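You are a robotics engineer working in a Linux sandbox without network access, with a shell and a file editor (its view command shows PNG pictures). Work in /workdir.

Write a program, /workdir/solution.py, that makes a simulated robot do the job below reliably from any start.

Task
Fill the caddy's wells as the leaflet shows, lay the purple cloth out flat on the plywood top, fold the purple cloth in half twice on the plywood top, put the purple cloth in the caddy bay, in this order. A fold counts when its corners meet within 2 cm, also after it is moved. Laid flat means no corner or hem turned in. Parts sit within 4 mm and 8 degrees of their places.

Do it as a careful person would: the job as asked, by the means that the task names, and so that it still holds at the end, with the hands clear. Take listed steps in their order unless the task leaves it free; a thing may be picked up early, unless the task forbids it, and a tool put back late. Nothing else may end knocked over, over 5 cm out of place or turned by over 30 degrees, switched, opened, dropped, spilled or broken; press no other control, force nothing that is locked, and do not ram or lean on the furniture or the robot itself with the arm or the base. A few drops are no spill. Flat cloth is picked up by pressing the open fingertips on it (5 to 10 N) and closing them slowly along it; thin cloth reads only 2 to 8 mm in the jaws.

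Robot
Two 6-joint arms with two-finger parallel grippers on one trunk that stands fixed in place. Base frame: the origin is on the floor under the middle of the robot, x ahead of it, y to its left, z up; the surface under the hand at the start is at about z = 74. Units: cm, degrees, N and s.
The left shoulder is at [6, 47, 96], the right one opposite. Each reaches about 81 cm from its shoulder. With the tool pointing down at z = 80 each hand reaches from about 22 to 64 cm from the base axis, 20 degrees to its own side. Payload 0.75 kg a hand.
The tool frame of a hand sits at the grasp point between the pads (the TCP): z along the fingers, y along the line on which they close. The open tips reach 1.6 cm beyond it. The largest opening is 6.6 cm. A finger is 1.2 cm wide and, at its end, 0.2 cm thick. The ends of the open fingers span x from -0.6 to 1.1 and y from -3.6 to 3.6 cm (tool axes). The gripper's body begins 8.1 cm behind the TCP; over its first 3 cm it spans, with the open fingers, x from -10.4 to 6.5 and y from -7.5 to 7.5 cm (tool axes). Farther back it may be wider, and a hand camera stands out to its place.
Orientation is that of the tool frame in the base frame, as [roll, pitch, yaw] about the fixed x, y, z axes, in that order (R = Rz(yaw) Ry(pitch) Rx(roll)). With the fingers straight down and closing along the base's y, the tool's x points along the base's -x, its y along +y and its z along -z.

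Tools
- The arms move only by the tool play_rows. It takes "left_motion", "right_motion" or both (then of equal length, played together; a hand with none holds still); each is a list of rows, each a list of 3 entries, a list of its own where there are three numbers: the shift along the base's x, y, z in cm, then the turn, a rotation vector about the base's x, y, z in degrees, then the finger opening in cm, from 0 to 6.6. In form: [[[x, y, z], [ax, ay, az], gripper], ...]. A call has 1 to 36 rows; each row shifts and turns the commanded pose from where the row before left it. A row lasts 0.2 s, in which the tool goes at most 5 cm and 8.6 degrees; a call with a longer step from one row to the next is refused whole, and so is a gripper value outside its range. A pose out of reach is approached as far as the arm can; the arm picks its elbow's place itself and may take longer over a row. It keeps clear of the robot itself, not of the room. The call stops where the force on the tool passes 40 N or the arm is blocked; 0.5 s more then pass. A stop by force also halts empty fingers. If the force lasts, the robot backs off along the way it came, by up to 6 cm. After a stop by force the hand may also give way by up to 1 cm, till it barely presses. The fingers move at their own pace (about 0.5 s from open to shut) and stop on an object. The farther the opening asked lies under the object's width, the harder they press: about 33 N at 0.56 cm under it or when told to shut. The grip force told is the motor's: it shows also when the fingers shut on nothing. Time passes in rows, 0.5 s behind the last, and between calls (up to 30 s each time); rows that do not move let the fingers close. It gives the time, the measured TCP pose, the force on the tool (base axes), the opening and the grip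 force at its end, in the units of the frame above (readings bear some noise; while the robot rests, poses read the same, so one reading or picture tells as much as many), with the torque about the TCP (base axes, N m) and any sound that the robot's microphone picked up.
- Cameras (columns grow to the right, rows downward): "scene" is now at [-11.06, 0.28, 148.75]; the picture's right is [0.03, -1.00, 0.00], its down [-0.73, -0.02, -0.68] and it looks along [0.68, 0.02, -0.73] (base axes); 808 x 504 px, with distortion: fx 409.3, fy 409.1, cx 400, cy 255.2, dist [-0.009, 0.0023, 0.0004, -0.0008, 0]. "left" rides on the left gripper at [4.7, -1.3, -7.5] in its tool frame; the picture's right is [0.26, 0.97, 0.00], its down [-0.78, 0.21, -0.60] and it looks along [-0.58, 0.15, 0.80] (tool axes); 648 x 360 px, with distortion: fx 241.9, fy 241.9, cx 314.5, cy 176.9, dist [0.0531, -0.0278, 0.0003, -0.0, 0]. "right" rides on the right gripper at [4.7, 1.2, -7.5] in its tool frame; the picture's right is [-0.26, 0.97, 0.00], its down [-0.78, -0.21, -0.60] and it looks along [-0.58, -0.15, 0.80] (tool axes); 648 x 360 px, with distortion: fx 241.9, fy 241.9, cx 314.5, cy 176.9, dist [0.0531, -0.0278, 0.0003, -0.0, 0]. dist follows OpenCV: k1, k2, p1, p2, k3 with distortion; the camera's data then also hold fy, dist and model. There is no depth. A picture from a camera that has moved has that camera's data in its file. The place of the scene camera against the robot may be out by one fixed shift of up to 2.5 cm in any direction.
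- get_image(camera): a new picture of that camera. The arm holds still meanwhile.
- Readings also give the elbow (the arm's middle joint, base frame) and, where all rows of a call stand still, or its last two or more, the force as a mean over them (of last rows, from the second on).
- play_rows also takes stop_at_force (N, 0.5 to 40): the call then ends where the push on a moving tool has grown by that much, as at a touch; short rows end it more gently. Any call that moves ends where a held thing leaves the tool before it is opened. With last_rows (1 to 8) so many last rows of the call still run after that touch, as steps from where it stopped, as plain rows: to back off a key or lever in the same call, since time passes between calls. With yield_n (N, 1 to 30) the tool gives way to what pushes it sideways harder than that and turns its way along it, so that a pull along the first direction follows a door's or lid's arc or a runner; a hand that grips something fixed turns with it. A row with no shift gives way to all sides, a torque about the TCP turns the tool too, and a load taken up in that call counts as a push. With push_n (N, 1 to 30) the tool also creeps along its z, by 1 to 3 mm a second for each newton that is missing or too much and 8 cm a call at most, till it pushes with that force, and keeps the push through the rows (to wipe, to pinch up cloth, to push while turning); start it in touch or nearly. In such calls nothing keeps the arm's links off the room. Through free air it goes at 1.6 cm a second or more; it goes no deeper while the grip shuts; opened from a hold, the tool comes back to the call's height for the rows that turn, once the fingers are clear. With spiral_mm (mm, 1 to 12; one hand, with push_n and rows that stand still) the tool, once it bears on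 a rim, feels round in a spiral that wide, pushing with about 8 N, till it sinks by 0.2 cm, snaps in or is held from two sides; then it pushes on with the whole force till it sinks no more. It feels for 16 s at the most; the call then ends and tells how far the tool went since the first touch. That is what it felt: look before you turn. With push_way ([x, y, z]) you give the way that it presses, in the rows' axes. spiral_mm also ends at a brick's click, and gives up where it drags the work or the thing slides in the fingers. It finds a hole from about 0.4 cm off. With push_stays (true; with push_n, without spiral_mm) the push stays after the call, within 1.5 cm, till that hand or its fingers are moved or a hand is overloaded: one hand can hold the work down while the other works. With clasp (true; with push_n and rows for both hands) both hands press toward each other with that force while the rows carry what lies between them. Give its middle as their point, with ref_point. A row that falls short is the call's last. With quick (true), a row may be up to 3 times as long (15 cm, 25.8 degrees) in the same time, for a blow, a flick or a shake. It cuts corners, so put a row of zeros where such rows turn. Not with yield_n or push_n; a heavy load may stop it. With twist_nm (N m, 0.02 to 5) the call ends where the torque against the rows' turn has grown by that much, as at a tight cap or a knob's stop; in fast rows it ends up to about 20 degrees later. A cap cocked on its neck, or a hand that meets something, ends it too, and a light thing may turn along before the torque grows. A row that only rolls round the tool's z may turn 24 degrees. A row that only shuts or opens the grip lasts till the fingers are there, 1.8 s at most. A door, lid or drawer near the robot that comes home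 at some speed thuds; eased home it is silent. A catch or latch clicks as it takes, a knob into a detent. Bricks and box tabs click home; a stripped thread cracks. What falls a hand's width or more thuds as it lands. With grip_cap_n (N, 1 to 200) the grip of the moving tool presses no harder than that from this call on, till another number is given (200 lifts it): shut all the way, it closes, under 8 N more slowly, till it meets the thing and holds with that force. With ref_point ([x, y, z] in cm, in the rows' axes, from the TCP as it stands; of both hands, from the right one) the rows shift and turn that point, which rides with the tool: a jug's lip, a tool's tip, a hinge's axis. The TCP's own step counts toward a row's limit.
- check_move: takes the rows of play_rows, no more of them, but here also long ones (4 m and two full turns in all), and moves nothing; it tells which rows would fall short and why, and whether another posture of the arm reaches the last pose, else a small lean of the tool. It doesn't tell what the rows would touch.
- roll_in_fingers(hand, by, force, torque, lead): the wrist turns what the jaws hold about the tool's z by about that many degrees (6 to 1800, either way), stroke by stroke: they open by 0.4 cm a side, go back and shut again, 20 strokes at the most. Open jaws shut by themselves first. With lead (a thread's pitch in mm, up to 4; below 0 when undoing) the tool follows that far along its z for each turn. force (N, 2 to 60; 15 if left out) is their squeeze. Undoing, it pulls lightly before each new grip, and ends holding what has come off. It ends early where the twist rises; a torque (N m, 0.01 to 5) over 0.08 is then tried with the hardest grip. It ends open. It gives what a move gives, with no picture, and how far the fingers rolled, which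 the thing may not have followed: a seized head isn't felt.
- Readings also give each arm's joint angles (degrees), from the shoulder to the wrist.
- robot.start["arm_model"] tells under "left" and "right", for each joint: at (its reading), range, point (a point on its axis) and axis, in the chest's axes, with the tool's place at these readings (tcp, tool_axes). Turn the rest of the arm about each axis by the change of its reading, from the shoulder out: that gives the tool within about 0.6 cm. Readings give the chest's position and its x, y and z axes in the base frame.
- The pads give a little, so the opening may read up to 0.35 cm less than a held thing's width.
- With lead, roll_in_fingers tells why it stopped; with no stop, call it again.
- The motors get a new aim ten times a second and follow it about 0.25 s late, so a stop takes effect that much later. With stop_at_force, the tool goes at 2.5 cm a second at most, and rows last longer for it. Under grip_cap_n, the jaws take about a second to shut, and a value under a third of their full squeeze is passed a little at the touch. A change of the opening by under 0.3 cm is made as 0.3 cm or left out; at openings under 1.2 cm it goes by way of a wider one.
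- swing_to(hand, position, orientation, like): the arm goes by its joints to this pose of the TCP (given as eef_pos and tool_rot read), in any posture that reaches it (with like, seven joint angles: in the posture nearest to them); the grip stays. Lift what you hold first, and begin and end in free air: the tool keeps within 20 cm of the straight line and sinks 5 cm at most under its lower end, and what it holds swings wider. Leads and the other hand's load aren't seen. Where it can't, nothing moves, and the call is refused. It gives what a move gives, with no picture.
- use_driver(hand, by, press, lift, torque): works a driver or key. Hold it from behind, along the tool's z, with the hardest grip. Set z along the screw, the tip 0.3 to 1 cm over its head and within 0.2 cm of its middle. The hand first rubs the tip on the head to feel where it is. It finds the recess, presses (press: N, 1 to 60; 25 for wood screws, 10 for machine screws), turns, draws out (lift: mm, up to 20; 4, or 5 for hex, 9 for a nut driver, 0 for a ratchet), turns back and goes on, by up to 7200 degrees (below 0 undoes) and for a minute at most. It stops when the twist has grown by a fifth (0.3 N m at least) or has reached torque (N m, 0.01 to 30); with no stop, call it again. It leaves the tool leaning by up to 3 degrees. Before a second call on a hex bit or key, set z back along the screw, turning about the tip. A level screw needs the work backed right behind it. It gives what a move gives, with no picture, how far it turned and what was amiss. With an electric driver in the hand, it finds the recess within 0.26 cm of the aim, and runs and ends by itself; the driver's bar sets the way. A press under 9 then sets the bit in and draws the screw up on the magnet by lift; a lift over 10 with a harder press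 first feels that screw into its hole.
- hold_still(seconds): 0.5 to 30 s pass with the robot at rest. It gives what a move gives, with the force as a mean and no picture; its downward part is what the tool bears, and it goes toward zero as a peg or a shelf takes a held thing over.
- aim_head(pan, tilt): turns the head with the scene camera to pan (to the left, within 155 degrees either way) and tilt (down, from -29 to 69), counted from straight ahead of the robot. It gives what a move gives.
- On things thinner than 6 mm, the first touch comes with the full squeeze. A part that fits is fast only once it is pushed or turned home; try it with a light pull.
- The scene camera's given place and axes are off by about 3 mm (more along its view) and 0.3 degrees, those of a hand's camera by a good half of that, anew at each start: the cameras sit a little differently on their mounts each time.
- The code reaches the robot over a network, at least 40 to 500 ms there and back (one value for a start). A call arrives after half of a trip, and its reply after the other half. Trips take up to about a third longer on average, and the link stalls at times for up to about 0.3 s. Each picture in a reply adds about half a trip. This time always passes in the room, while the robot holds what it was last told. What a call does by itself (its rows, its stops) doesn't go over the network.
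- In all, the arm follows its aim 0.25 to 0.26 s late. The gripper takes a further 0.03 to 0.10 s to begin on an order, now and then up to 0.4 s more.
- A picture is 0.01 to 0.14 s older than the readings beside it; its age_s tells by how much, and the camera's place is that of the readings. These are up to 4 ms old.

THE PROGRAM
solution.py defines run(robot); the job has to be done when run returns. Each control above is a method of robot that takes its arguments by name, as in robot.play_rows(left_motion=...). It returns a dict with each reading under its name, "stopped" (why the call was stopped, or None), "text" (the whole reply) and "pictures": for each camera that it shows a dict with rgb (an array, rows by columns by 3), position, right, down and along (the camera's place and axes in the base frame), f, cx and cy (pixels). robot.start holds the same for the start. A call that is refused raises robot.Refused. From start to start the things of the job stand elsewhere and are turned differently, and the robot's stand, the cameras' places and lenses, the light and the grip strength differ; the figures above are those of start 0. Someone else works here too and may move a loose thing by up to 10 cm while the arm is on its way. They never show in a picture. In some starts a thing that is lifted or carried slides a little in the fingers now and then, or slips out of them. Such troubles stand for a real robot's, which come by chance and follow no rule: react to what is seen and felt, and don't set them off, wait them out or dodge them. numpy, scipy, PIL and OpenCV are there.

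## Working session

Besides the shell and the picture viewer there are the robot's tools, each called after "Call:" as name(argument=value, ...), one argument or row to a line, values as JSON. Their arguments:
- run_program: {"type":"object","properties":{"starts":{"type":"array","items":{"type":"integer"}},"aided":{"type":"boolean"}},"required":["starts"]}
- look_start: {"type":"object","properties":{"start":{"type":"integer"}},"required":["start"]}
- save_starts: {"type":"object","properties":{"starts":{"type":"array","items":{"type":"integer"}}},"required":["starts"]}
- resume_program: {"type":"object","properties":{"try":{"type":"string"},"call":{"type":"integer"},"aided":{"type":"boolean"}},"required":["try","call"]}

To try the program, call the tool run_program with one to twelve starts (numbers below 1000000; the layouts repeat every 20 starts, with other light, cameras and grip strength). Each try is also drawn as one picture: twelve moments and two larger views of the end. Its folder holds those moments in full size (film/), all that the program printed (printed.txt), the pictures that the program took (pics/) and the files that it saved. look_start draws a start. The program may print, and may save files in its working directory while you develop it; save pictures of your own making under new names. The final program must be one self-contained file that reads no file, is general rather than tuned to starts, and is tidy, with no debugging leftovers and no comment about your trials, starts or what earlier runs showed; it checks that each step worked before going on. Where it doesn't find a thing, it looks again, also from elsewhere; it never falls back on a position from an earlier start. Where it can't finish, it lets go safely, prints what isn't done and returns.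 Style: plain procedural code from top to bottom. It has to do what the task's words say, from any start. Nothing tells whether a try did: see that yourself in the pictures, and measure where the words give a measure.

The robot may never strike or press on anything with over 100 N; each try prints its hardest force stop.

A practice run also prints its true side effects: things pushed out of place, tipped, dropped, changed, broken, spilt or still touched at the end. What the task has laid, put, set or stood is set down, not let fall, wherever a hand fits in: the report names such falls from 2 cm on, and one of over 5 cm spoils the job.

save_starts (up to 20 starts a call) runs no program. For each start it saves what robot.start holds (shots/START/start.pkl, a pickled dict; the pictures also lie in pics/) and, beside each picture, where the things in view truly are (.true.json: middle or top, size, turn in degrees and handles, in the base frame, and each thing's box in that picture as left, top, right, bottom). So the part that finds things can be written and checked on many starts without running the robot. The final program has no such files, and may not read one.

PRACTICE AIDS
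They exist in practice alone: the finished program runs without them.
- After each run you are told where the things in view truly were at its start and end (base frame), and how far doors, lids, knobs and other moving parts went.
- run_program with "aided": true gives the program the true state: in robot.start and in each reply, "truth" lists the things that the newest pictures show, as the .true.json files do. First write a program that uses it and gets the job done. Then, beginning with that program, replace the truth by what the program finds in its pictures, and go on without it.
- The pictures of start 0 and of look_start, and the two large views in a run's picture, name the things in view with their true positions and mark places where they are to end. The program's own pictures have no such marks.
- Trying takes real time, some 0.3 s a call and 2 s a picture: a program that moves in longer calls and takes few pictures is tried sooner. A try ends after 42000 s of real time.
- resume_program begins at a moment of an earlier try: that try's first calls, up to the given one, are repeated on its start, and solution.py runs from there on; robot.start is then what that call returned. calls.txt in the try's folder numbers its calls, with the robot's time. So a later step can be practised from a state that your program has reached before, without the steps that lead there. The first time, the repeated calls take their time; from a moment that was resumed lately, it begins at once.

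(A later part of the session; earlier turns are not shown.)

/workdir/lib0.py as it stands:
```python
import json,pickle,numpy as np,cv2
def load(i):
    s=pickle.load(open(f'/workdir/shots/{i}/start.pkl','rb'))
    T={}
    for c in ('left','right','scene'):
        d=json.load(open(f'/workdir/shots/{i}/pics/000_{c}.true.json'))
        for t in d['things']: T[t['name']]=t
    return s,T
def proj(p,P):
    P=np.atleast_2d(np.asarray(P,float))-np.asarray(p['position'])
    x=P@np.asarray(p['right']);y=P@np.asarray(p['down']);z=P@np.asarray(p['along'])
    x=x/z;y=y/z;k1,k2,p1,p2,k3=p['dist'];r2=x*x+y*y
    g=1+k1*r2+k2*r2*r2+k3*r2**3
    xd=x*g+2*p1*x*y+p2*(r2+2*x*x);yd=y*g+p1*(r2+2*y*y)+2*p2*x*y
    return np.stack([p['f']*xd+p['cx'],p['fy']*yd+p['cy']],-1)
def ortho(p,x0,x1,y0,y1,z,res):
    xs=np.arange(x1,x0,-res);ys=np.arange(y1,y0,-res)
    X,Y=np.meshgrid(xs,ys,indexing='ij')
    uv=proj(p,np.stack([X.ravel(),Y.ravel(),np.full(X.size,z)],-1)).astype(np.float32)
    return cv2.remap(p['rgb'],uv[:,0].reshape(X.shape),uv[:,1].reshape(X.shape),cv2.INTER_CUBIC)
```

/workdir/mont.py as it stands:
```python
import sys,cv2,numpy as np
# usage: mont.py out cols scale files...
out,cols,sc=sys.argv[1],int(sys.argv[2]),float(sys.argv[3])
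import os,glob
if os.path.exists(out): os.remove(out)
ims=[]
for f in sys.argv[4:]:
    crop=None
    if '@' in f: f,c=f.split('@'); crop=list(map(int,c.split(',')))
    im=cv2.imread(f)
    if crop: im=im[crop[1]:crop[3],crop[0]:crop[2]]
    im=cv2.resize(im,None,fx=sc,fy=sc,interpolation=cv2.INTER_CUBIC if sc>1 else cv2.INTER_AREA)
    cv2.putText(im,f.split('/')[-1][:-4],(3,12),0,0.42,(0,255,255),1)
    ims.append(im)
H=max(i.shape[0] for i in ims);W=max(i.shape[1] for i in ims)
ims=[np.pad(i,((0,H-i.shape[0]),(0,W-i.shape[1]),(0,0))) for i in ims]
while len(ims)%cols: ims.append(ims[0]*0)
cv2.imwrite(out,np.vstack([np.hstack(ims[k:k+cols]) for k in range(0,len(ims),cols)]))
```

View /workdir/tmp/a.png

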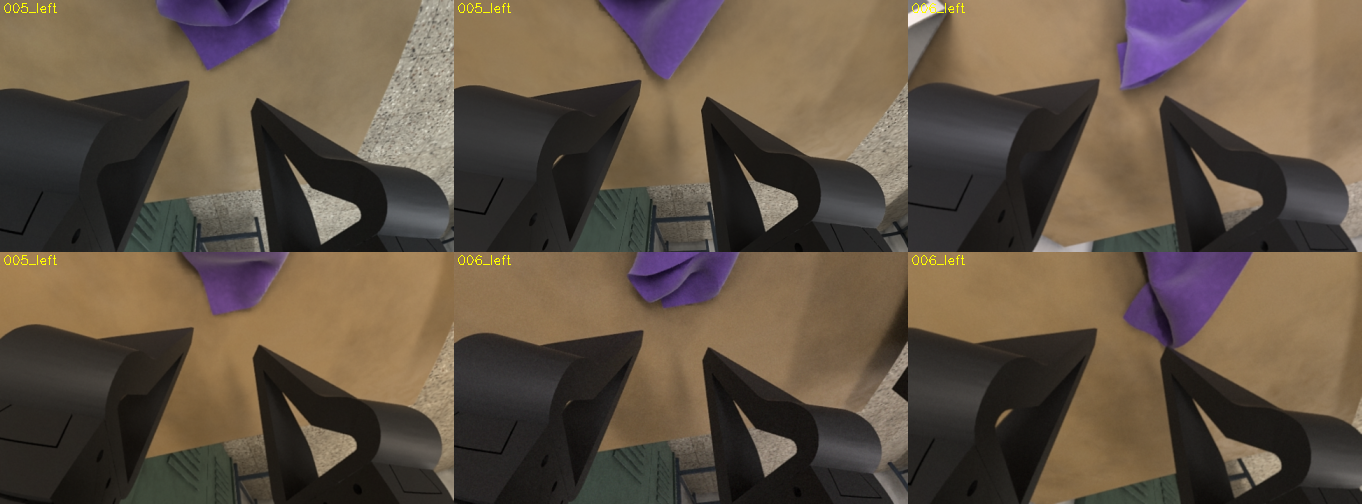

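View /workdir/tmp/b.png

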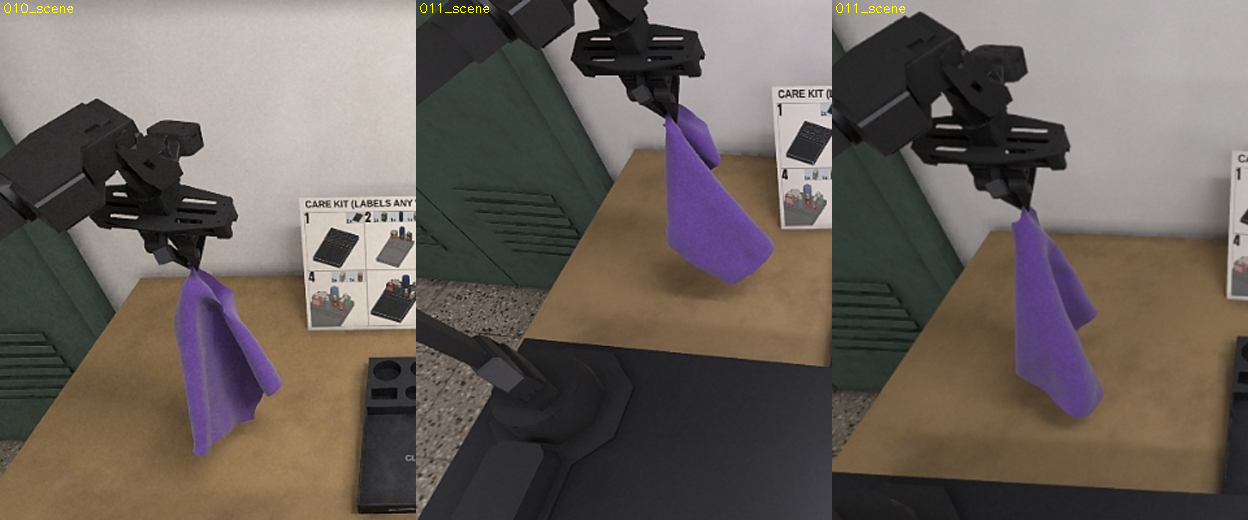

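```bash
cd /workdir; df -h . | tail -1; mkdir -p src
cat > src/base.py <<'E'
import math

import cv2
import numpy as np
from scipy import ndimage
from scipy.optimize import least_squares
from scipy.spatial.transform import Rotation

# ---------------------------------------------------------------- geometry

TOOL_DOWN = np.diag([-1.0, 1.0, -1.0])
MIRROR = np.diag([1.0, -1.0, 1.0])
UP = np.array([0.0, 0.0, 1.0])


def rot_x(deg):
    c, s = math.cos(math.radians(deg)), math.sin(math.radians(deg))
    return np.array([[1, 0, 0], [0, c, -s], [0, s, c]])


def rot_y(deg):
    c, s = math.cos(math.radians(deg)), math.sin(math.radians(deg))
    return np.array([[c, 0, s], [0, 1, 0], [-s, 0, c]])


def rot_z(deg):
    c, s = math.cos(math.radians(deg)), math.sin(math.radians(deg))
    return np.array([[c, -s, 0], [s, c, 0], [0, 0, 1]])


def rot_vec(deg):
    """Rotation matrix of a rotation vector given in degrees."""
    return cv2.Rodrigues(np.radians(np.asarray(deg, float)))[0]


def vec_rot(matrix):
    """Rotation vector, in degrees, of a rotation matrix."""
    return Rotation.from_matrix(matrix).as_rotvec(degrees=True)


def tool_rot(azimuth, tilt=0.0):
    """Tool orientation: fingers down, leaning by tilt toward azimuth, closing across it."""
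    return rot_z(azimuth) @ rot_y(-tilt) @ TOOL_DOWN


def wrap(deg, period=360.0):
    return (deg + period / 2) % period - period / 2


def heading(vector):
    return math.degrees(math.atan2(vector[1], vector[0]))


def direction(deg):
    return np.array([math.cos(math.radians(deg)), math.sin(math.radians(deg))])


def unit(vector):
    vector = np.asarray(vector, float)
    return vector / max(np.linalg.norm(vector), 1e-9)


def at_height(xy, z):
    return np.array([xy[0], xy[1], z], float)


# -------------------------------------------------------------- kinematics

SHOULDER = {"left": np.array([6.0, 47.0, 96.0]), "right": np.array([6.0, -47.0, 96.0])}
UPPER_ARM, FOREARM, HAND_LENGTH, ELBOW_OFFSET = 30.594, 30.0, 20.0, 11.31
JOINT_LOW = np.array([-175.0, -104.0, 2.0, -175.0, -105.0, -175.0])
JOINT_HIGH = np.array([175.0, 70.0, 178.0, 175.0, 126.0, 175.0])
TOOL_IN_WRIST = np.array([[0.0, 0.0, 1.0], [0.0, 1.0, 0.0], [-1.0, 0.0, 0.0]])


def arm_points(hand, q):
    """Elbow, wrist, TCP and tool orientation for the six joint angles."""
    waist = rot_z(q[0])
    elbow = waist @ rot_y(q[1] + ELBOW_OFFSET)[:, 2] * UPPER_ARM
    forearm = waist @ rot_y(q[1] + q[2] - 90)
    wrist = elbow + forearm[:, 0] * FOREARM
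    rot = forearm @ rot_x(q[3]) @ rot_y(q[4]) @ rot_x(q[5]) @ TOOL_IN_WRIST
    points = np.array([elbow, wrist, wrist + rot[:, 2] * HAND_LENGTH])
    if hand == "left":
        points, rot = points @ MIRROR, MIRROR @ rot @ MIRROR
    return points + SHOULDER[hand], rot


def forward(hand, q):
    points, rot = arm_points(hand, q)
    return points[2], rot


def inverse(hand, pos, rot):
    """Joint angles of the elbow-up, wrist-bent-down posture, or None if out of reach."""
    wrist = pos - rot[:, 2] * HAND_LENGTH - SHOULDER[hand]
    if hand == "left":
        wrist, rot = MIRROR @ wrist, MIRROR @ rot @ MIRROR
    reach = math.sqrt(wrist @ wrist)
    if not 8 < reach < UPPER_ARM + FOREARM - 0.01:
        return None
    waist = heading(wrist)
    rise = math.degrees(math.asin(wrist[2] / reach))
    at_shoulder = math.degrees(math.acos((UPPER_ARM ** 2 + reach ** 2 - FOREARM ** 2) / (2 * UPPER_ARM * reach)))
    at_wrist = math.degrees(math.acos((FOREARM ** 2 + reach ** 2 - UPPER_ARM ** 2) / (2 * FOREARM * reach)))
    shoulder = 90 - rise - at_shoulder - ELBOW_OFFSET
    dip = at_wrist - rise
    m = (rot_z(waist) @ rot_y(dip)).T @ rot @ TOOL_IN_WRIST.T
    return np.array([waist, shoulder, dip + 90 - shoulder,
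                     math.degrees(math.atan2(m[1, 0], -m[2, 0])),
                     math.degrees(math.acos(min(1.0, max(-1.0, m[0, 0])))),
                     math.degrees(math.atan2(m[0, 1], m[0, 2]))])


def reading(reply, hand):
    """TCP position and orientation as the motors read them."""
    rot = Rotation.from_euler("xyz", reply[hand + "_tool_rot"], degrees=True).as_matrix()
    return np.array(reply[hand + "_eef_pos"], float), rot
E
cat > src/dev.py <<'E'


# DEV-ONLY
import pickle as _pickle, time as _time
_REC = []
_T0 = _time.time()
_LOG = [None]


def note(*a):
    if _LOG[0] is None:
        _LOG[0] = open('log.txt', 'a')
    t = _REC[-1]['t'] if _REC else 0
    print('[%d %.0f %.0f]' % (len([r for r in _REC if r['name'] != 'start']), t, _time.time() - _T0),
          *[np.round(x, 2).tolist() if isinstance(x, (np.ndarray, float, np.floating)) else x for x in a], file=_LOG[0], flush=True)


class _Spy:
    def __init__(self, robot):
        self._r = robot
        self.start = robot.start
        self.Refused = robot.Refused
        self.truth = {}
        self._f = open('rec.pkl', 'wb')
        self._keep('start', {}, robot.start)

    def _keep(self, name, k, r):
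        d = {a: b for a, b in r.items() if a != 'pictures'}
        d['pictures'] = {c: {a: b for a, b in p.items() if a != 'rgb'} for c, p in (r.get('pictures') or {}).items()}
        rec = dict(name=name, args=k, reply=d, t=r.get('t', _REC[-1]['t'] if _REC else 0), real=_time.time() - _T0)
        for t in r.get('truth') or []:
            self.truth[t['name']] = t
        _REC.append(rec)
        _pickle.dump(rec, self._f)
        self._f.flush()

    def __getattr__(self, name):
        fn = getattr(self._r, name)

        def call(**k):
            r = fn(**k)
            self._keep(name, k, r)
            return r
        return call
E
cat > runlib.py <<'E'
import pickle,glob,cv2,numpy as np,os
def recs(d,imgs=True):
    out=[]
    with open(d+'/rec.pkl','rb') as f:
        while True:
            try: out.append(pickle.load(f))
            except Exception: break
    for cam in ('scene','left','right'):
        files=sorted(glob.glob(f'{d}/pics/*_{cam}.png'),key=lambda s:int(os.path.basename(s).split('_')[0]))
        rs=[r for r in out if cam in r['reply']['pictures']]
        if len(files)>len(rs): files=files[-len(rs):] if rs else []
        for r,f in zip(rs,files):
            r['reply']['pictures'][cam]['file']=f
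            if imgs: r['reply']['pictures'][cam]['rgb']=cv2.imread(f)[:,:,::-1].copy()
    return out
def getrgb(p):
    if 'rgb' not in p: p['rgb']=cv2.imread(p['file'])[:,:,::-1].copy()
    return p
E
cat > exp_cal.py <<'E'


def run(robot):
    robot = _Spy(robot)
    cmd = {h: reading(robot.start, h) for h in ('left', 'right')}
    def go(h, p, R, g=6.6, hold=2, **k):
        p0, R0 = cmd[h]
        d = np.array(p) - p0; w = vec_rot(R @ R0.T)
        n = int(max(np.linalg.norm(d) / 4.5, np.linalg.norm(w) / 7)) + 1
        r = robot.play_rows(**{h + '_motion': [[list(d / n), list(w / n), g]] * n + [[[0, 0, 0], [0, 0, 0], g]] * hold}, **k)
        cmd[h] = (np.array(p, float), R)
        _REC[-1]['cmd'] = cmd[h]
        note(h, np.array(p), reading(r, h)[0] - p, r['stopped'])
        return r
    go('left', [30, 62, 105], tool_rot(0)); go('right', [30, -62, 105], tool_rot(0))
    robot.aim_head(pan=0, tilt=50)
    robot.get_image(camera='scene')
    bay = np.array(robot.truth['caddy bay']['top'])
    rng = np.random.default_rng(int(abs(robot.start['left_eef_pos'][0] * 100)))
    for h, sg, N in (('right', 1, 22), ('left', -1, 12)):
        k = 0
        go(h, [33, -25 * sg, 100], tool_rot(20 * sg, 10))
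        for tries in range(20000):
            az = sg * rng.uniform(-50, 90); tilt = rng.uniform(-10, 40)
            R = tool_rot(az, tilt)
            tgt = bay + [rng.uniform(10, 18), rng.uniform(-4, 4), 2.6]
            ray = R @ unit([-0.3, -0.1 * sg, 0.95])
            p = tgt - ray * rng.uniform(18, 36) - R @ np.array([4.7, 1.2 * sg, -7.5])
            q = inverse(h, p, R)
            if q is None or p[2] < 91 or q[2] < 30 or q[4] < 25 or q[4] > 120 or abs(q[5]) > 150 or p[0] > bay[0] + 14 or p[0] < 24: continue
            go(h, p, R, rng.choice([6.6, 6.6, 3.0, 0.0]))
            robot.get_image(camera=h)
            if k % 4 == 0: robot.get_image(camera='scene')
            k += 1
            if k >= N: break
        if h == 'right':
            for name, t in list(robot.truth.items()):
                if 'foot_top_z' in t and 'caddy' not in name:
                    c = np.array(t['centre']); az = heading(c - SHOULDER[h]) + rng.uniform(-30, 30)
                    for tilt in (0, 10, 20, 30, 40):
                        R = tool_rot(az, tilt); p = at_height(c, t['foot_top_z'][1] - 2) - R[:, 2] * 4
                        p[2] = 90 + tilt * 0.05
                        q = inverse(h, p, R)
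                        if q is not None and q[2] > 28 and q[4] > 20:
                            go(h, p, R); robot.get_image(camera=h); break
        go(h, [30, -62 * sg, 105], tool_rot(0))
E
cat src/base.py src/dev.py exp_cal.py > solution.py; python3 -c "
exec(open('src/base.py').read())
import pickle
for i in (0,1,7):
  s=pickle.load(open(f'shots/{i}/start.pkl','rb'))
  for h in ('left','right'):
    p,R=reading(s,h);q=inverse(h,p,R);print(q.round(2),s['arm_model'][h]['at'],(forward(h,q)[0]-p).round(3),vec_rot(forward(h,q)[1]@R.T).round(2))
"
```

```text
/dev/vda        252G  1.5G   80G   2% /
[5.539e+01 3.257e+01 5.198e+01 3.000e-02 9.646e+01 5.509e+01] [55.39, 32.75, 0.0, 51.76, 0.1, 96.57, 55.06] [-0.  0. -0.] [ 0.  0. -0.]
[ 2.723e+01  1.051e+01  8.461e+01 -8.000e-02  8.582e+01  2.713e+01] [27.22, 10.59, 0.0, 84.55, -0.03, 85.79, 27.02] [ 0.  0. -0.] [-0.  0.  0.]
[6.1720e+01 2.6150e+01 4.8320e+01 6.0000e-02 1.0647e+02 6.1530e+01] [61.71, 26.22, 0.0, 48.3, 0.08, 106.49, 61.44] [-0. -0.  0.] [ 0.  0. -0.]
[-5.010e+01  1.800e+00  9.220e+01 -8.000e-02  8.776e+01 -4.998e+01] [-50.08, 1.88, 0.0, 92.18, -0.1, 87.68, -49.97] [ 0. -0.  0.] [-0. -0.  0.]
[ 5.366e+01  2.423e+01  6.498e+01 -7.000e-02  9.173e+01  5.346e+01] [53.62, 24.32, 0.0, 64.93, 0.02, 91.71, 53.37] [0. 0. 0.] [-0. -0. -0.]
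[ 5.122e+01  1.212e+01  8.238e+01 -5.000e-02  8.636e+01  5.102e+01] [51.19, 12.16, 0.0, 82.37, -0.03, 86.3, 50.93] [-0. -0.  0.] [-0.  0. -0.]
```

Call:
run_program(
  starts=[0,2,6,7,13],
  aided=true,
)

```text
start 0: the program ran to its end; ended at 130 s after 99 calls; force stops 0; side effects: none; picture: runs/004_start0/film.png
truly, at the start (base frame, cm): wax tin middle [55.3, -43.1, 76.4], turned 98.0 degrees; pocket lube can middle [37.5, -25.8, 79.6], turned -174.0 degrees; tyre sealant bottle middle [45.8, -27.6, 78.6], turned 15.0 degrees; chrome polish bottle middle [60.4, -29.5, 78.9], turned -147.0 degrees; visor spray bottle middle [39.7, -39.2, 79.0], turned 44.0 degrees; touch-up paint bottle middle [24.1, -35.3, 77.4], turned 37.0 degrees; spare bulb case middle [54.1, -33.9, 76.9], turned -157.0 degrees; purple cloth middle [45.9, 27.6, 75.6], its own corners [[41.9, 27.5, 74.1], [43.1, 16.3, 74.1], [39.7, 25.5, 74.1], [56.3, 39.9, 74.6]], 29% lying open; plywood top top [56.0, 0.0, 74.0], turned -90.0 degrees; caddy bay top [34.6, -10.0, 74.4], turned -90.0 degrees; care kit caddy middle [41.0, -10.0, 75.5], turned -90.0 degrees
truly, at the end (base frame, cm): wax tin middle [55.3, -43.1, 76.4], turned 98.0 degrees; pocket lube can middle [37.5, -25.8, 79.6], turned -174.0 degrees; tyre sealant bottle middle [45.8, -27.6, 78.6], turned 15.0 degrees; chrome polish bottle middle [60.4, -29.5, 78.9], turned -147.0 degrees; visor spray bottle middle [39.7, -39.2, 79.0], turned 44.0 degrees; touch-up paint bottle middle [24.1, -35.3, 77.4], turned 37.0 degrees; spare bulb case middle [54.1, -33.9, 76.9], turned -157.0 degrees; purple cloth middle [45.9, 27.6, 75.6], its own corners [[41.9, 27.5, 74.1], [43.1, 16.3, 74.1], [39.7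, 25.5, 74.1], [56.3, 39.9, 74.6]], 29% lying open; plywood top top [56.0, 0.0, 74.0], turned -90.0 degrees; caddy bay top [34.6, -10.0, 74.4], turned -90.0 degrees

start 2: the program ran to its end; ended at 144 s after 99 calls; force stops 0; side effects: none; picture: runs/004_start2/film.png
truly, at the start (base frame, cm): wax tin middle [60.1, -22.1, 76.4], turned 41.0 degrees; pocket lube can middle [63.3, -10.5, 79.6], turned -146.0 degrees; tyre sealant bottle middle [37.9, -22.1, 78.6], turned 34.0 degrees; chrome polish bottle middle [51.4, -28.2, 78.9], turned 168.0 degrees; visor spray bottle middle [44.4, -35.3, 79.0], turned 24.0 degrees; touch-up paint bottle middle [33.4, -30.0, 77.4], turned -111.0 degrees; spare bulb case middle [28.4, -26.4, 76.9], turned 8.0 degrees; purple cloth middle [45.5, 37.0, 76.0], its own corners [[40.5, 36.5, 74.1], [46.9, 29.7, 74.1], [47.5, 31.3, 77.4], [48.8, 49.8, 74.1]], 23% lying open; plywood top top [56.0, 10.0, 74.0], turned -90.0 degrees; caddy bay top [34.6, 0.0, 74.4], turned -90.0 degrees; care kit caddy middle [41.0, 0.0, 75.5], turned -90.0 degrees
truly, at the end (base frame, cm): wax tin middle [60.1, -22.1, 76.4], turned 41.0 degrees; pocket lube can middle [63.3, -10.5, 79.6], turned -146.0 degrees; tyre sealant bottle middle [37.9, -22.1, 78.6], turned 34.0 degrees; chrome polish bottle middle [51.4, -28.2, 78.9], turned 168.0 degrees; visor spray bottle middle [44.4, -35.3, 79.0], turned 24.0 degrees; touch-up paint bottle middle [33.4, -30.0, 77.4], turned -111.0 degrees; spare bulb case middle [28.4, -26.4, 76.9], turned 8.0 degrees; purple cloth middle [45.5, 37.0, 76.0], its own corners [[40.5, 36.5, 74.1], [46.9, 29.7, 74.1], [47.5, 31.3, 77.4], [48.8, 49.8, 74.1]], 23% lying open; plywood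 top top [56.0, 10.0, 74.0], turned -90.0 degrees; caddy bay top [34.6, 0.0, 74.4], turned -90.0 degrees

start 6: the program ran to its end; ended at 116 s after 99 calls; force stops 0; side effects: none; picture: runs/004_start6/film.png
truly, at the start (base frame, cm): wax tin middle [41.9, -43.8, 76.4], turned 94.0 degrees; pocket lube can middle [32.0, -47.8, 79.6], turned 12.0 degrees; tyre sealant bottle middle [34.4, -38.2, 78.6], turned -178.0 degrees; chrome polish bottle middle [50.7, -43.6, 78.9], turned 71.0 degrees; visor spray bottle middle [65.9, -35.0, 79.0], turned 144.0 degrees; touch-up paint bottle middle [44.1, -53.9, 77.4], turned 45.0 degrees; spare bulb case middle [50.7, -36.0, 76.9], turned 78.0 degrees; purple cloth middle [42.4, 11.0, 76.1], its own corners [[38.2, 8.9, 74.1], [45.3, 1.6, 74.1], [37.3, 6.4, 77.3], [50.3, 18.9, 74.1]], 21% lying open; plywood top top [61.0, -10.0, 74.0], turned -90.0 degrees; caddy bay top [39.6, -20.0, 74.4], turned -90.0 degrees; care kit caddy middle [46.0, -20.0, 75.5], turned -90.0 degrees
truly, at the end (base frame, cm): wax tin middle [41.9, -43.8, 76.4], turned 94.0 degrees; pocket lube can middle [32.0, -47.8, 79.6], turned 12.0 degrees; tyre sealant bottle middle [34.4, -38.2, 78.6], turned -178.0 degrees; chrome polish bottle middle [50.7, -43.6, 78.9], turned 71.0 degrees; visor spray bottle middle [65.9, -35.0, 79.0], turned 144.0 degrees; touch-up paint bottle middle [44.1, -53.9, 77.4], turned 45.0 degrees; spare bulb case middle [50.7, -36.0, 76.9], turned 78.0 degrees; purple cloth middle [42.4, 11.0, 76.1], its own corners [[38.2, 8.9, 74.1], [45.3, 1.6, 74.1], [37.3, 6.4, 77.3], [50.3, 18.9, 74.1]], 21% lying open; plywood top top [61.0, -10.0, 74.0], turned -90.0 degrees; caddy bay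 top [39.6, -20.0, 74.4], turned -90.0 degrees

start 7: the program ran to its end; ended at 131 s after 99 calls; force stops 0; side effects: none; picture: runs/004_start7/film.png
truly, at the start (base frame, cm): wax tin middle [64.3, -21.4, 76.4], turned -116.0 degrees; pocket lube can middle [44.5, -26.2, 79.6], turned 109.0 degrees; tyre sealant bottle middle [23.4, -43.3, 78.6], turned 64.0 degrees; chrome polish bottle middle [44.2, -39.4, 78.9], turned -116.0 degrees; visor spray bottle middle [35.0, -20.8, 79.0], turned -67.0 degrees; touch-up paint bottle middle [36.5, -29.7, 77.4], turned 4.0 degrees; spare bulb case middle [23.0, -28.9, 76.9], turned -113.0 degrees; purple cloth middle [36.8, 22.0, 76.5], its own corners [[32.2, 20.3, 74.1], [37.4, 11.9, 74.1], [31.1, 18.4, 77.7], [40.7, 33.4, 74.1]], 20% lying open; plywood top top [51.0, 5.0, 74.0], turned -90.0 degrees; caddy bay top [29.6, -5.0, 74.4], turned -90.0 degrees; care kit caddy middle [36.0, -5.0, 75.5], turned -90.0 degrees; leaflet middle [68.5, 5.8, 87.3], turned -94.0 degrees
truly, at the end (base frame, cm): wax tin middle [64.3, -21.4, 76.4], turned -116.0 degrees; pocket lube can middle [44.5, -26.2, 79.6], turned 109.0 degrees; tyre sealant bottle middle [23.4, -43.3, 78.6], turned 64.0 degrees; chrome polish bottle middle [44.2, -39.4, 78.9], turned -116.0 degrees; visor spray bottle middle [35.0, -20.8, 79.0], turned -67.0 degrees; touch-up paint bottle middle [36.5, -29.7, 77.4], turned 4.0 degrees; spare bulb case middle [23.0, -28.9, 76.9], turned -113.0 degrees; purple cloth middle [36.8, 22.0, 76.5], its own corners [[32.2, 20.3, 74.1], [37.4, 11.9, 74.1], [31.1, 18.4, 77.7], [40.7, 33.4, 74.1]], 20% lying open; plywood top top [51.0, 5.0, 74.0], turned -90.0 degrees; caddy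 bay top [29.6, -5.0, 74.4], turned -90.0 degrees

start 13: the program ran to its end; ended at 114 s after 99 calls; force stops 0; side effects: none; picture: runs/004_start13/film.png
truly, at the start (base frame, cm): wax tin middle [55.2, -46.1, 76.4], turned 157.0 degrees; pocket lube can middle [58.0, -32.4, 79.6], turned -39.0 degrees; tyre sealant bottle middle [46.1, -50.7, 78.6], turned -141.0 degrees; chrome polish bottle middle [45.6, -37.2, 78.9], turned 173.0 degrees; visor spray bottle middle [37.9, -30.5, 79.0], turned 116.0 degrees; touch-up paint bottle middle [40.0, -50.5, 77.4], turned -121.0 degrees; spare bulb case middle [34.8, -41.4, 76.9], turned -62.0 degrees; purple cloth middle [53.2, 22.3, 76.1], its own corners [[47.9, 19.9, 74.1], [54.4, 11.6, 74.1], [47.4, 22.5, 77.8], [58.9, 34.5, 74.2]], 22% lying open; plywood top top [61.0, -5.0, 74.0], turned -90.0 degrees; caddy bay top [39.6, -15.0, 74.4], turned -90.0 degrees; care kit caddy middle [46.0, -15.0, 75.5], turned -90.0 degrees
truly, at the end (base frame, cm): wax tin middle [55.2, -46.1, 76.4], turned 157.0 degrees; pocket lube can middle [58.0, -32.4, 79.6], turned -39.0 degrees; tyre sealant bottle middle [46.1, -50.7, 78.6], turned -141.0 degrees; chrome polish bottle middle [45.6, -37.2, 78.9], turned 173.0 degrees; visor spray bottle middle [37.9, -30.5, 79.0], turned 116.0 degrees; touch-up paint bottle middle [40.0, -50.5, 77.4], turned -121.0 degrees; spare bulb case middle [34.8, -41.4, 76.9], turned -62.0 degrees; purple cloth middle [53.2, 22.3, 76.1], its own corners [[47.9, 19.9, 74.1], [54.4, 11.6, 74.1], [47.4, 22.5, 77.8], [58.9, 34.5, 74.2]], 22% lying open; plywood top top [61.0, -5.0, 74.0], turned -90.0 degrees; caddy bay top [39.6, -15.0, 74.4], turned -90.0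 degrees
```

```bash
cd /workdir; cat > src/camera.py <<'E'


# ----------------------------------------------------------------- cameras

def camera_of(picture):
    """The picture with its camera's place and axes as arrays."""
    axes = np.array([picture["right"], picture["down"], picture["along"]], float)
    u, _, vt = np.linalg.svd(axes)
    return {"rgb": picture["rgb"], "pos": np.array(picture["position"], float), "axes": u @ vt,
            "f": np.array([picture["f"], picture.get("fy", picture["f"])], float),
            "centre": np.array([picture["cx"], picture["cy"]], float),
            "dist": np.array(picture.get("dist", np.zeros(5)), float)}


def distort(cam, x, y):
    k1, k2, p1, p2, k3 = cam["dist"]
    r2 = np.minimum(x * x + y * y, 2.6)
    gain = 1 + r2 * (k1 + r2 * (k2 + r2 * k3))
    return (x * gain + 2 * p1 * x * y + p2 * (r2 + 2 * x * x),
            y * gain + p1 * (r2 + 2 * y * y) + 2 * p2 * x * y)


def project(cam, points):
    local = (np.asarray(points, float) - cam["pos"]) @ cam["axes"].T
    depth = np.maximum(local[..., 2], 0.3)
    return np.stack(distort(cam, local[..., 0] / depth, local[..., 1] / depth), -1) * cam["f"] + cam["centre"]


def rays(cam, pixels):
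    seen = (np.asarray(pixels, float) - cam["centre"]) / cam["f"]
    x, y = seen[..., 0], seen[..., 1]
    for _ in range(8):
        dx, dy = distort(cam, x, y)
        x, y = x + seen[..., 0] - dx, y + seen[..., 1] - dy
    return np.stack([x, y, np.ones_like(x)], -1) @ cam["axes"]


def on_plane(cam, pixels, z):
    """Where the pixels' rays meet the level plane at height z."""
    way = rays(cam, pixels)
    return cam["pos"] + way * ((z - cam["pos"][2]) / np.minimum(way[..., 2], -1e-3))[..., None]


def sample(image, pixels):
    pixels = np.asarray(pixels, np.float32)
    flat = pixels.reshape(-1, 2)
    padded = np.zeros((-(-len(flat) // 1024) * 1024, 2), np.float32)
    padded[:len(flat)] = flat
    values = cv2.remap(image, padded.reshape(-1, 1024, 2), None, cv2.INTER_LINEAR, borderMode=cv2.BORDER_REPLICATE)
    return values.reshape((-1,) + image.shape[2:])[:len(flat)].reshape(pixels.shape[:-1] + image.shape[2:])


def in_picture(cam, pixels, margin=2):
    rows, cols = cam["rgb"].shape[:2]
    u, v = pixels[..., 0], pixels[..., 1]
    return (u >= margin) & (u <= cols - 1 - margin) & (v >= margin) & (v <= rows - 1 - margin)


def moved(cam, change):
    """The camera shifted (cm) and turned about its own place (degrees)."""
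    return dict(cam, pos=cam["pos"] + change[:3], axes=cam["axes"] @ rot_vec(change[3:]).T)
E
cat > t1.py <<'E'
exec(open('src/base.py').read()+open('src/camera.py').read())
from runlib import *
R=recs('runs/004_start2',False)
ims={};last=None
for r in R:
    if 'right_eef_pos' in r['reply']: last=r['reply']
    if 'right' in r['reply']['pictures']:
        o=round(last['right_opening']); ims.setdefault(o,[]).append((r['reply']['pictures']['right'],last))
out=[]
for o,l in ims.items():
    st=np.array([getrgb(p)['rgb'] for p,_ in l]).astype(float)
    m=255*(np.percentile(st,85,axis=0)/255)**0.5
    cam=camera_of(l[0][0]);p,Rt=reading(l[0][1],'right');op=l[0][1]['right_opening']
    print(o,len(l),Rt.T@(cam['pos']-p),(cam['axes']@Rt).round(4).tolist())
    im=cv2.resize(m.astype(np.uint8)[:,:,::-1],None,fx=1.5,fy=1.5)
    for sg in (1,-1):
        for x in (-2,-1,0,1,2):
            for z in (1.6,0,-2,-4,-6):
                uv=project(cam,p+Rt@np.array([x,sg*op/2,z]))*1.5
                cv2.circle(im,tuple(int(a) for a in uv),2,(0,0,255) if x==0 else (0,255,0) if x>0 else (255,255,0),-1)
    out.append(im)
cv2.imwrite('tmp/a.png',np.vstack([out[0],out[-1]]) )
E
python3 t1.py; python3 mont.py tmp/b.png 3 3 $(ls runs/004_start2/pics/*scene.png | sed -n '3p;5p;7p' | sed 's/$/@340,110,520,290/')
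```

```text
7 17 [ 4.84926072  1.37164517 -7.42727137] [[-0.2559, 0.9667, -0.0005], [-0.7762, -0.2058, -0.596], [-0.5763, -0.1521, 0.803]]
0 8 [ 4.84182985  1.38306239 -7.50237443] [[-0.2556, 0.9668, -0.0003], [-0.7761, -0.2054, -0.5963], [-0.5765, -0.1522, 0.8028]]
3 5 [ 4.87033209  1.35774251 -7.46274752] [[-0.2555, 0.9668, -0.0009], [-0.7761, -0.2056, -0.5962], [-0.5766, -0.1516, 0.8028]]
```

View /workdir/tmp/a.png

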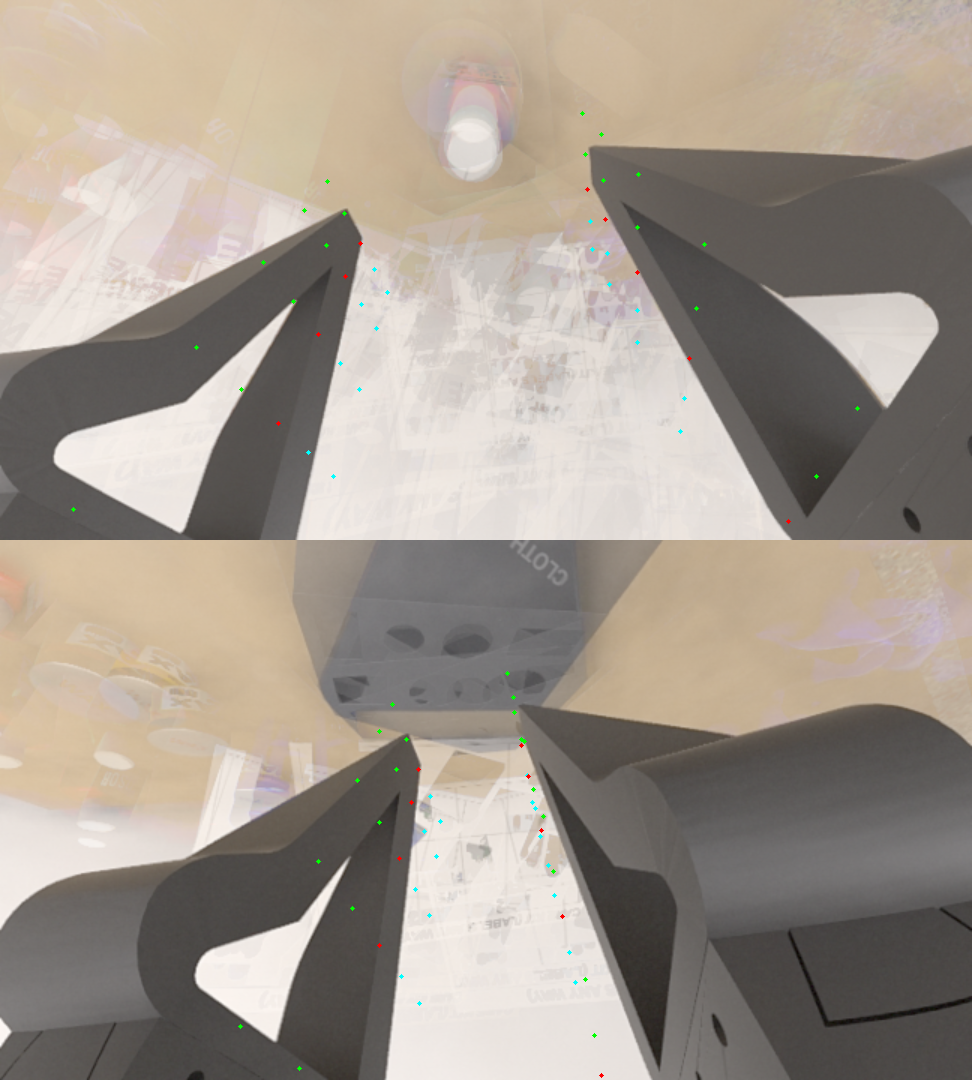

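View /workdir/tmp/b.png

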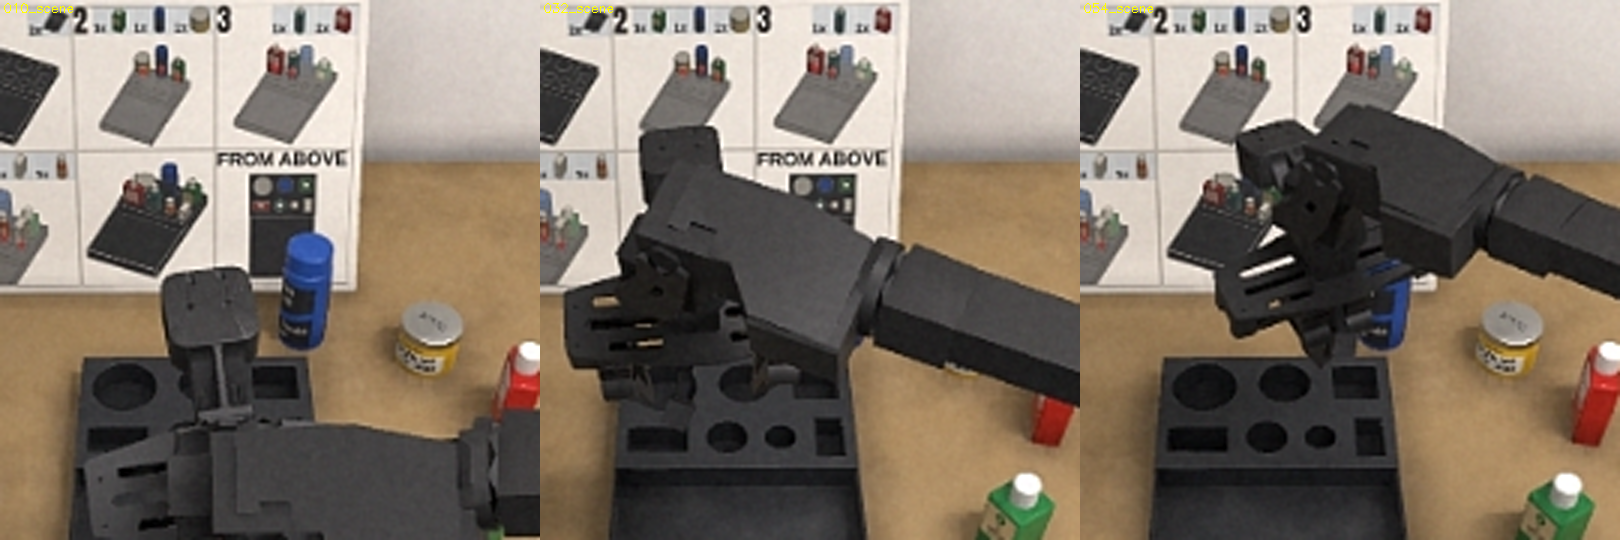

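```bash
cd /workdir; cat > t2.py <<'E'
exec(open('src/base.py').read()+open('src/camera.py').read())
cam=dict(pos=np.array([4.85,1.37,-7.46]),axes=np.array([[-0.2556, 0.9668, -0.0003], [-0.7761, -0.2054, -0.5963], [-0.5765, -0.1522, 0.8028]]),f=None)
from runlib import *
p=recs('runs/004_start2',False)[0]['reply']['pictures']['right']
cam.update(f=np.array([p['f'],p['fy']]),centre=np.array([p['cx'],p['cy']]),dist=np.array(p['dist']))
def tri(a,b,sg):
    ra=rays(cam,np.array(a)/1.5);rb=rays(cam,(np.array(b)-[0,540])/1.5)
    oa=cam['pos']-[0,sg*3.3,0];ob=cam['pos']-[0,sg*1.5,0]
    t=np.linalg.lstsq(np.c_[ra,-rb],ob-oa,rcond=None)[0]
    return ((oa+ra*t[0]+ob+rb*t[1])/2*[1,sg,1]).round(2),np.linalg.norm(oa+ra*t[0]-ob-rb*t[1]).round(2)
for n,a,b,sg in [('tip+',(346,208),(408,734),-1),('tip-',(361,238),(420,765),-1),('holeapex',(331,267),(400,793),-1),('kink',(187,402),(300,920),-1),('outer',(54,455),(195,972),-1),('low',(184,531),(277,1041),-1),('r tip',(590,147),(518,705),1),('r hole',(622,202),(540,763),1),('r low',(807,517),(660,1070),1),('r kink',(786,296),(612,866),1),('screw',(911,520),(719,1030),1),('okink',(160,335),(280,850),-1)]:
    print(n,*tri(a,b,sg))
E
python3 t2.py
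cat > src/caddy.py <<'E'


# ------------------------------------------------- the caddy and its wells

CADDY_HALF, CADDY_HEIGHT, BAY_END, BAY_FLOOR, WALL = (16.6, 10.4), 3.0, 3.2, 0.4, 0.6
WELLS = {"tin": ((13.0, 6.5), (5.9,)), "blue": ((13.4, -0.75), (4.7,)), "green": ((13.4, -7.3), (4.0, 4.0)),
         "red": ((6.8, 6.9), (2.8, 5.2)), "teal": ((6.9, 0.9), (3.6,)), "orange": ((6.9, -3.9), (2.7,)),
         "white": ((6.9, -8.2), (4.4, 2.4))}


def line_edges(a, b, normal, step):
    count = max(2, int(np.linalg.norm(np.subtract(b, a)) / step))
    share = (np.arange(count)[:, None] + 0.5) / count
    points = np.array(a, float) + share * np.subtract(b, a)
    return np.hstack([points, np.tile(unit(np.subtract(b, a)), (count, 1)), np.tile(normal, (count, 1))])


def rim_edges(middle, size, z, step):
    """Points round a circle or a rectangle: place, tangent and outward normal in each row."""
    if len(size) == 1:
        turn = np.linspace(0, 2 * np.pi, max(12, int(np.pi * size[0] / step)), endpoint=False)
        out = np.stack([np.cos(turn), np.sin(turn), 0 * turn], 1)
        return np.hstack([at_height(middle, z) + out * size[0] / 2, np.cross(UP, out), out])
    sides = []
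    for out in np.array([[1.0, 0, 0], [0, 1, 0], [-1, 0, 0], [0, -1, 0]]):
        along = np.cross(UP, out)
        half = np.array([size[0], size[1], 0]) / 2
        mid = at_height(middle, z) + out * half
        sides.append(line_edges(mid - along * (half - 0.15), mid + along * (half - 0.15), out, step))
    return np.vstack(sides)
E
cat > t3.py <<'E'
exec(open('src/base.py').read()+open('src/camera.py').read()+open('src/caddy.py').read())
from runlib import *
R=recs('runs/004_start2',False)
P=[r['reply']['pictures']['right'] for r in R if 'right' in r['reply']['pictures']]
out=[]
for p in P[1:7]:
    cam=camera_of(getrgb(p));im=(255*(cam['rgb'][:,:,::-1]/255.)**0.55).astype(np.uint8).copy()
    E=np.vstack([rim_edges(m,s,3,0.5) for m,s in WELLS.values()]+[rim_edges((0,0),(33.2,20.8),3,1)])
    for u in project(cam,E[:,:3]+[41,0,74]): cv2.circle(im,tuple(int(round(a)) for a in u),1,(0,0,255),-1)
    out.append(im[:240,100:560])
cv2.imwrite('tmp/a.png',np.vstack([np.hstack(out[:3]),np.hstack(out[3:])]))
E
python3 t3.py
```

```text
tip+ [ 1.15 -0.12  1.55] 0.03
tip- [ 0.18 -0.12  1.5 ] 0.02
holeapex [ 0.49  0.07 -0.25] 0.03
kink [ 1.27  0.54 -4.31] 0.02
outer [ 2.14  0.68 -5.49] 0.01
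low [-0.99  1.98 -4.95] 0.27
r tip [1.15 0.12 1.57] 0.01
r hole [ 0.46  0.31 -0.23] 0.05
r low [-1.47  0.83 -5.56] 0.01
r kink [ 1.43  0.65 -4.46] 0.01
screw [-0.23  1.3  -5.86] 0.49
okink [ 2.29  0.38 -3.98] 0.0
```

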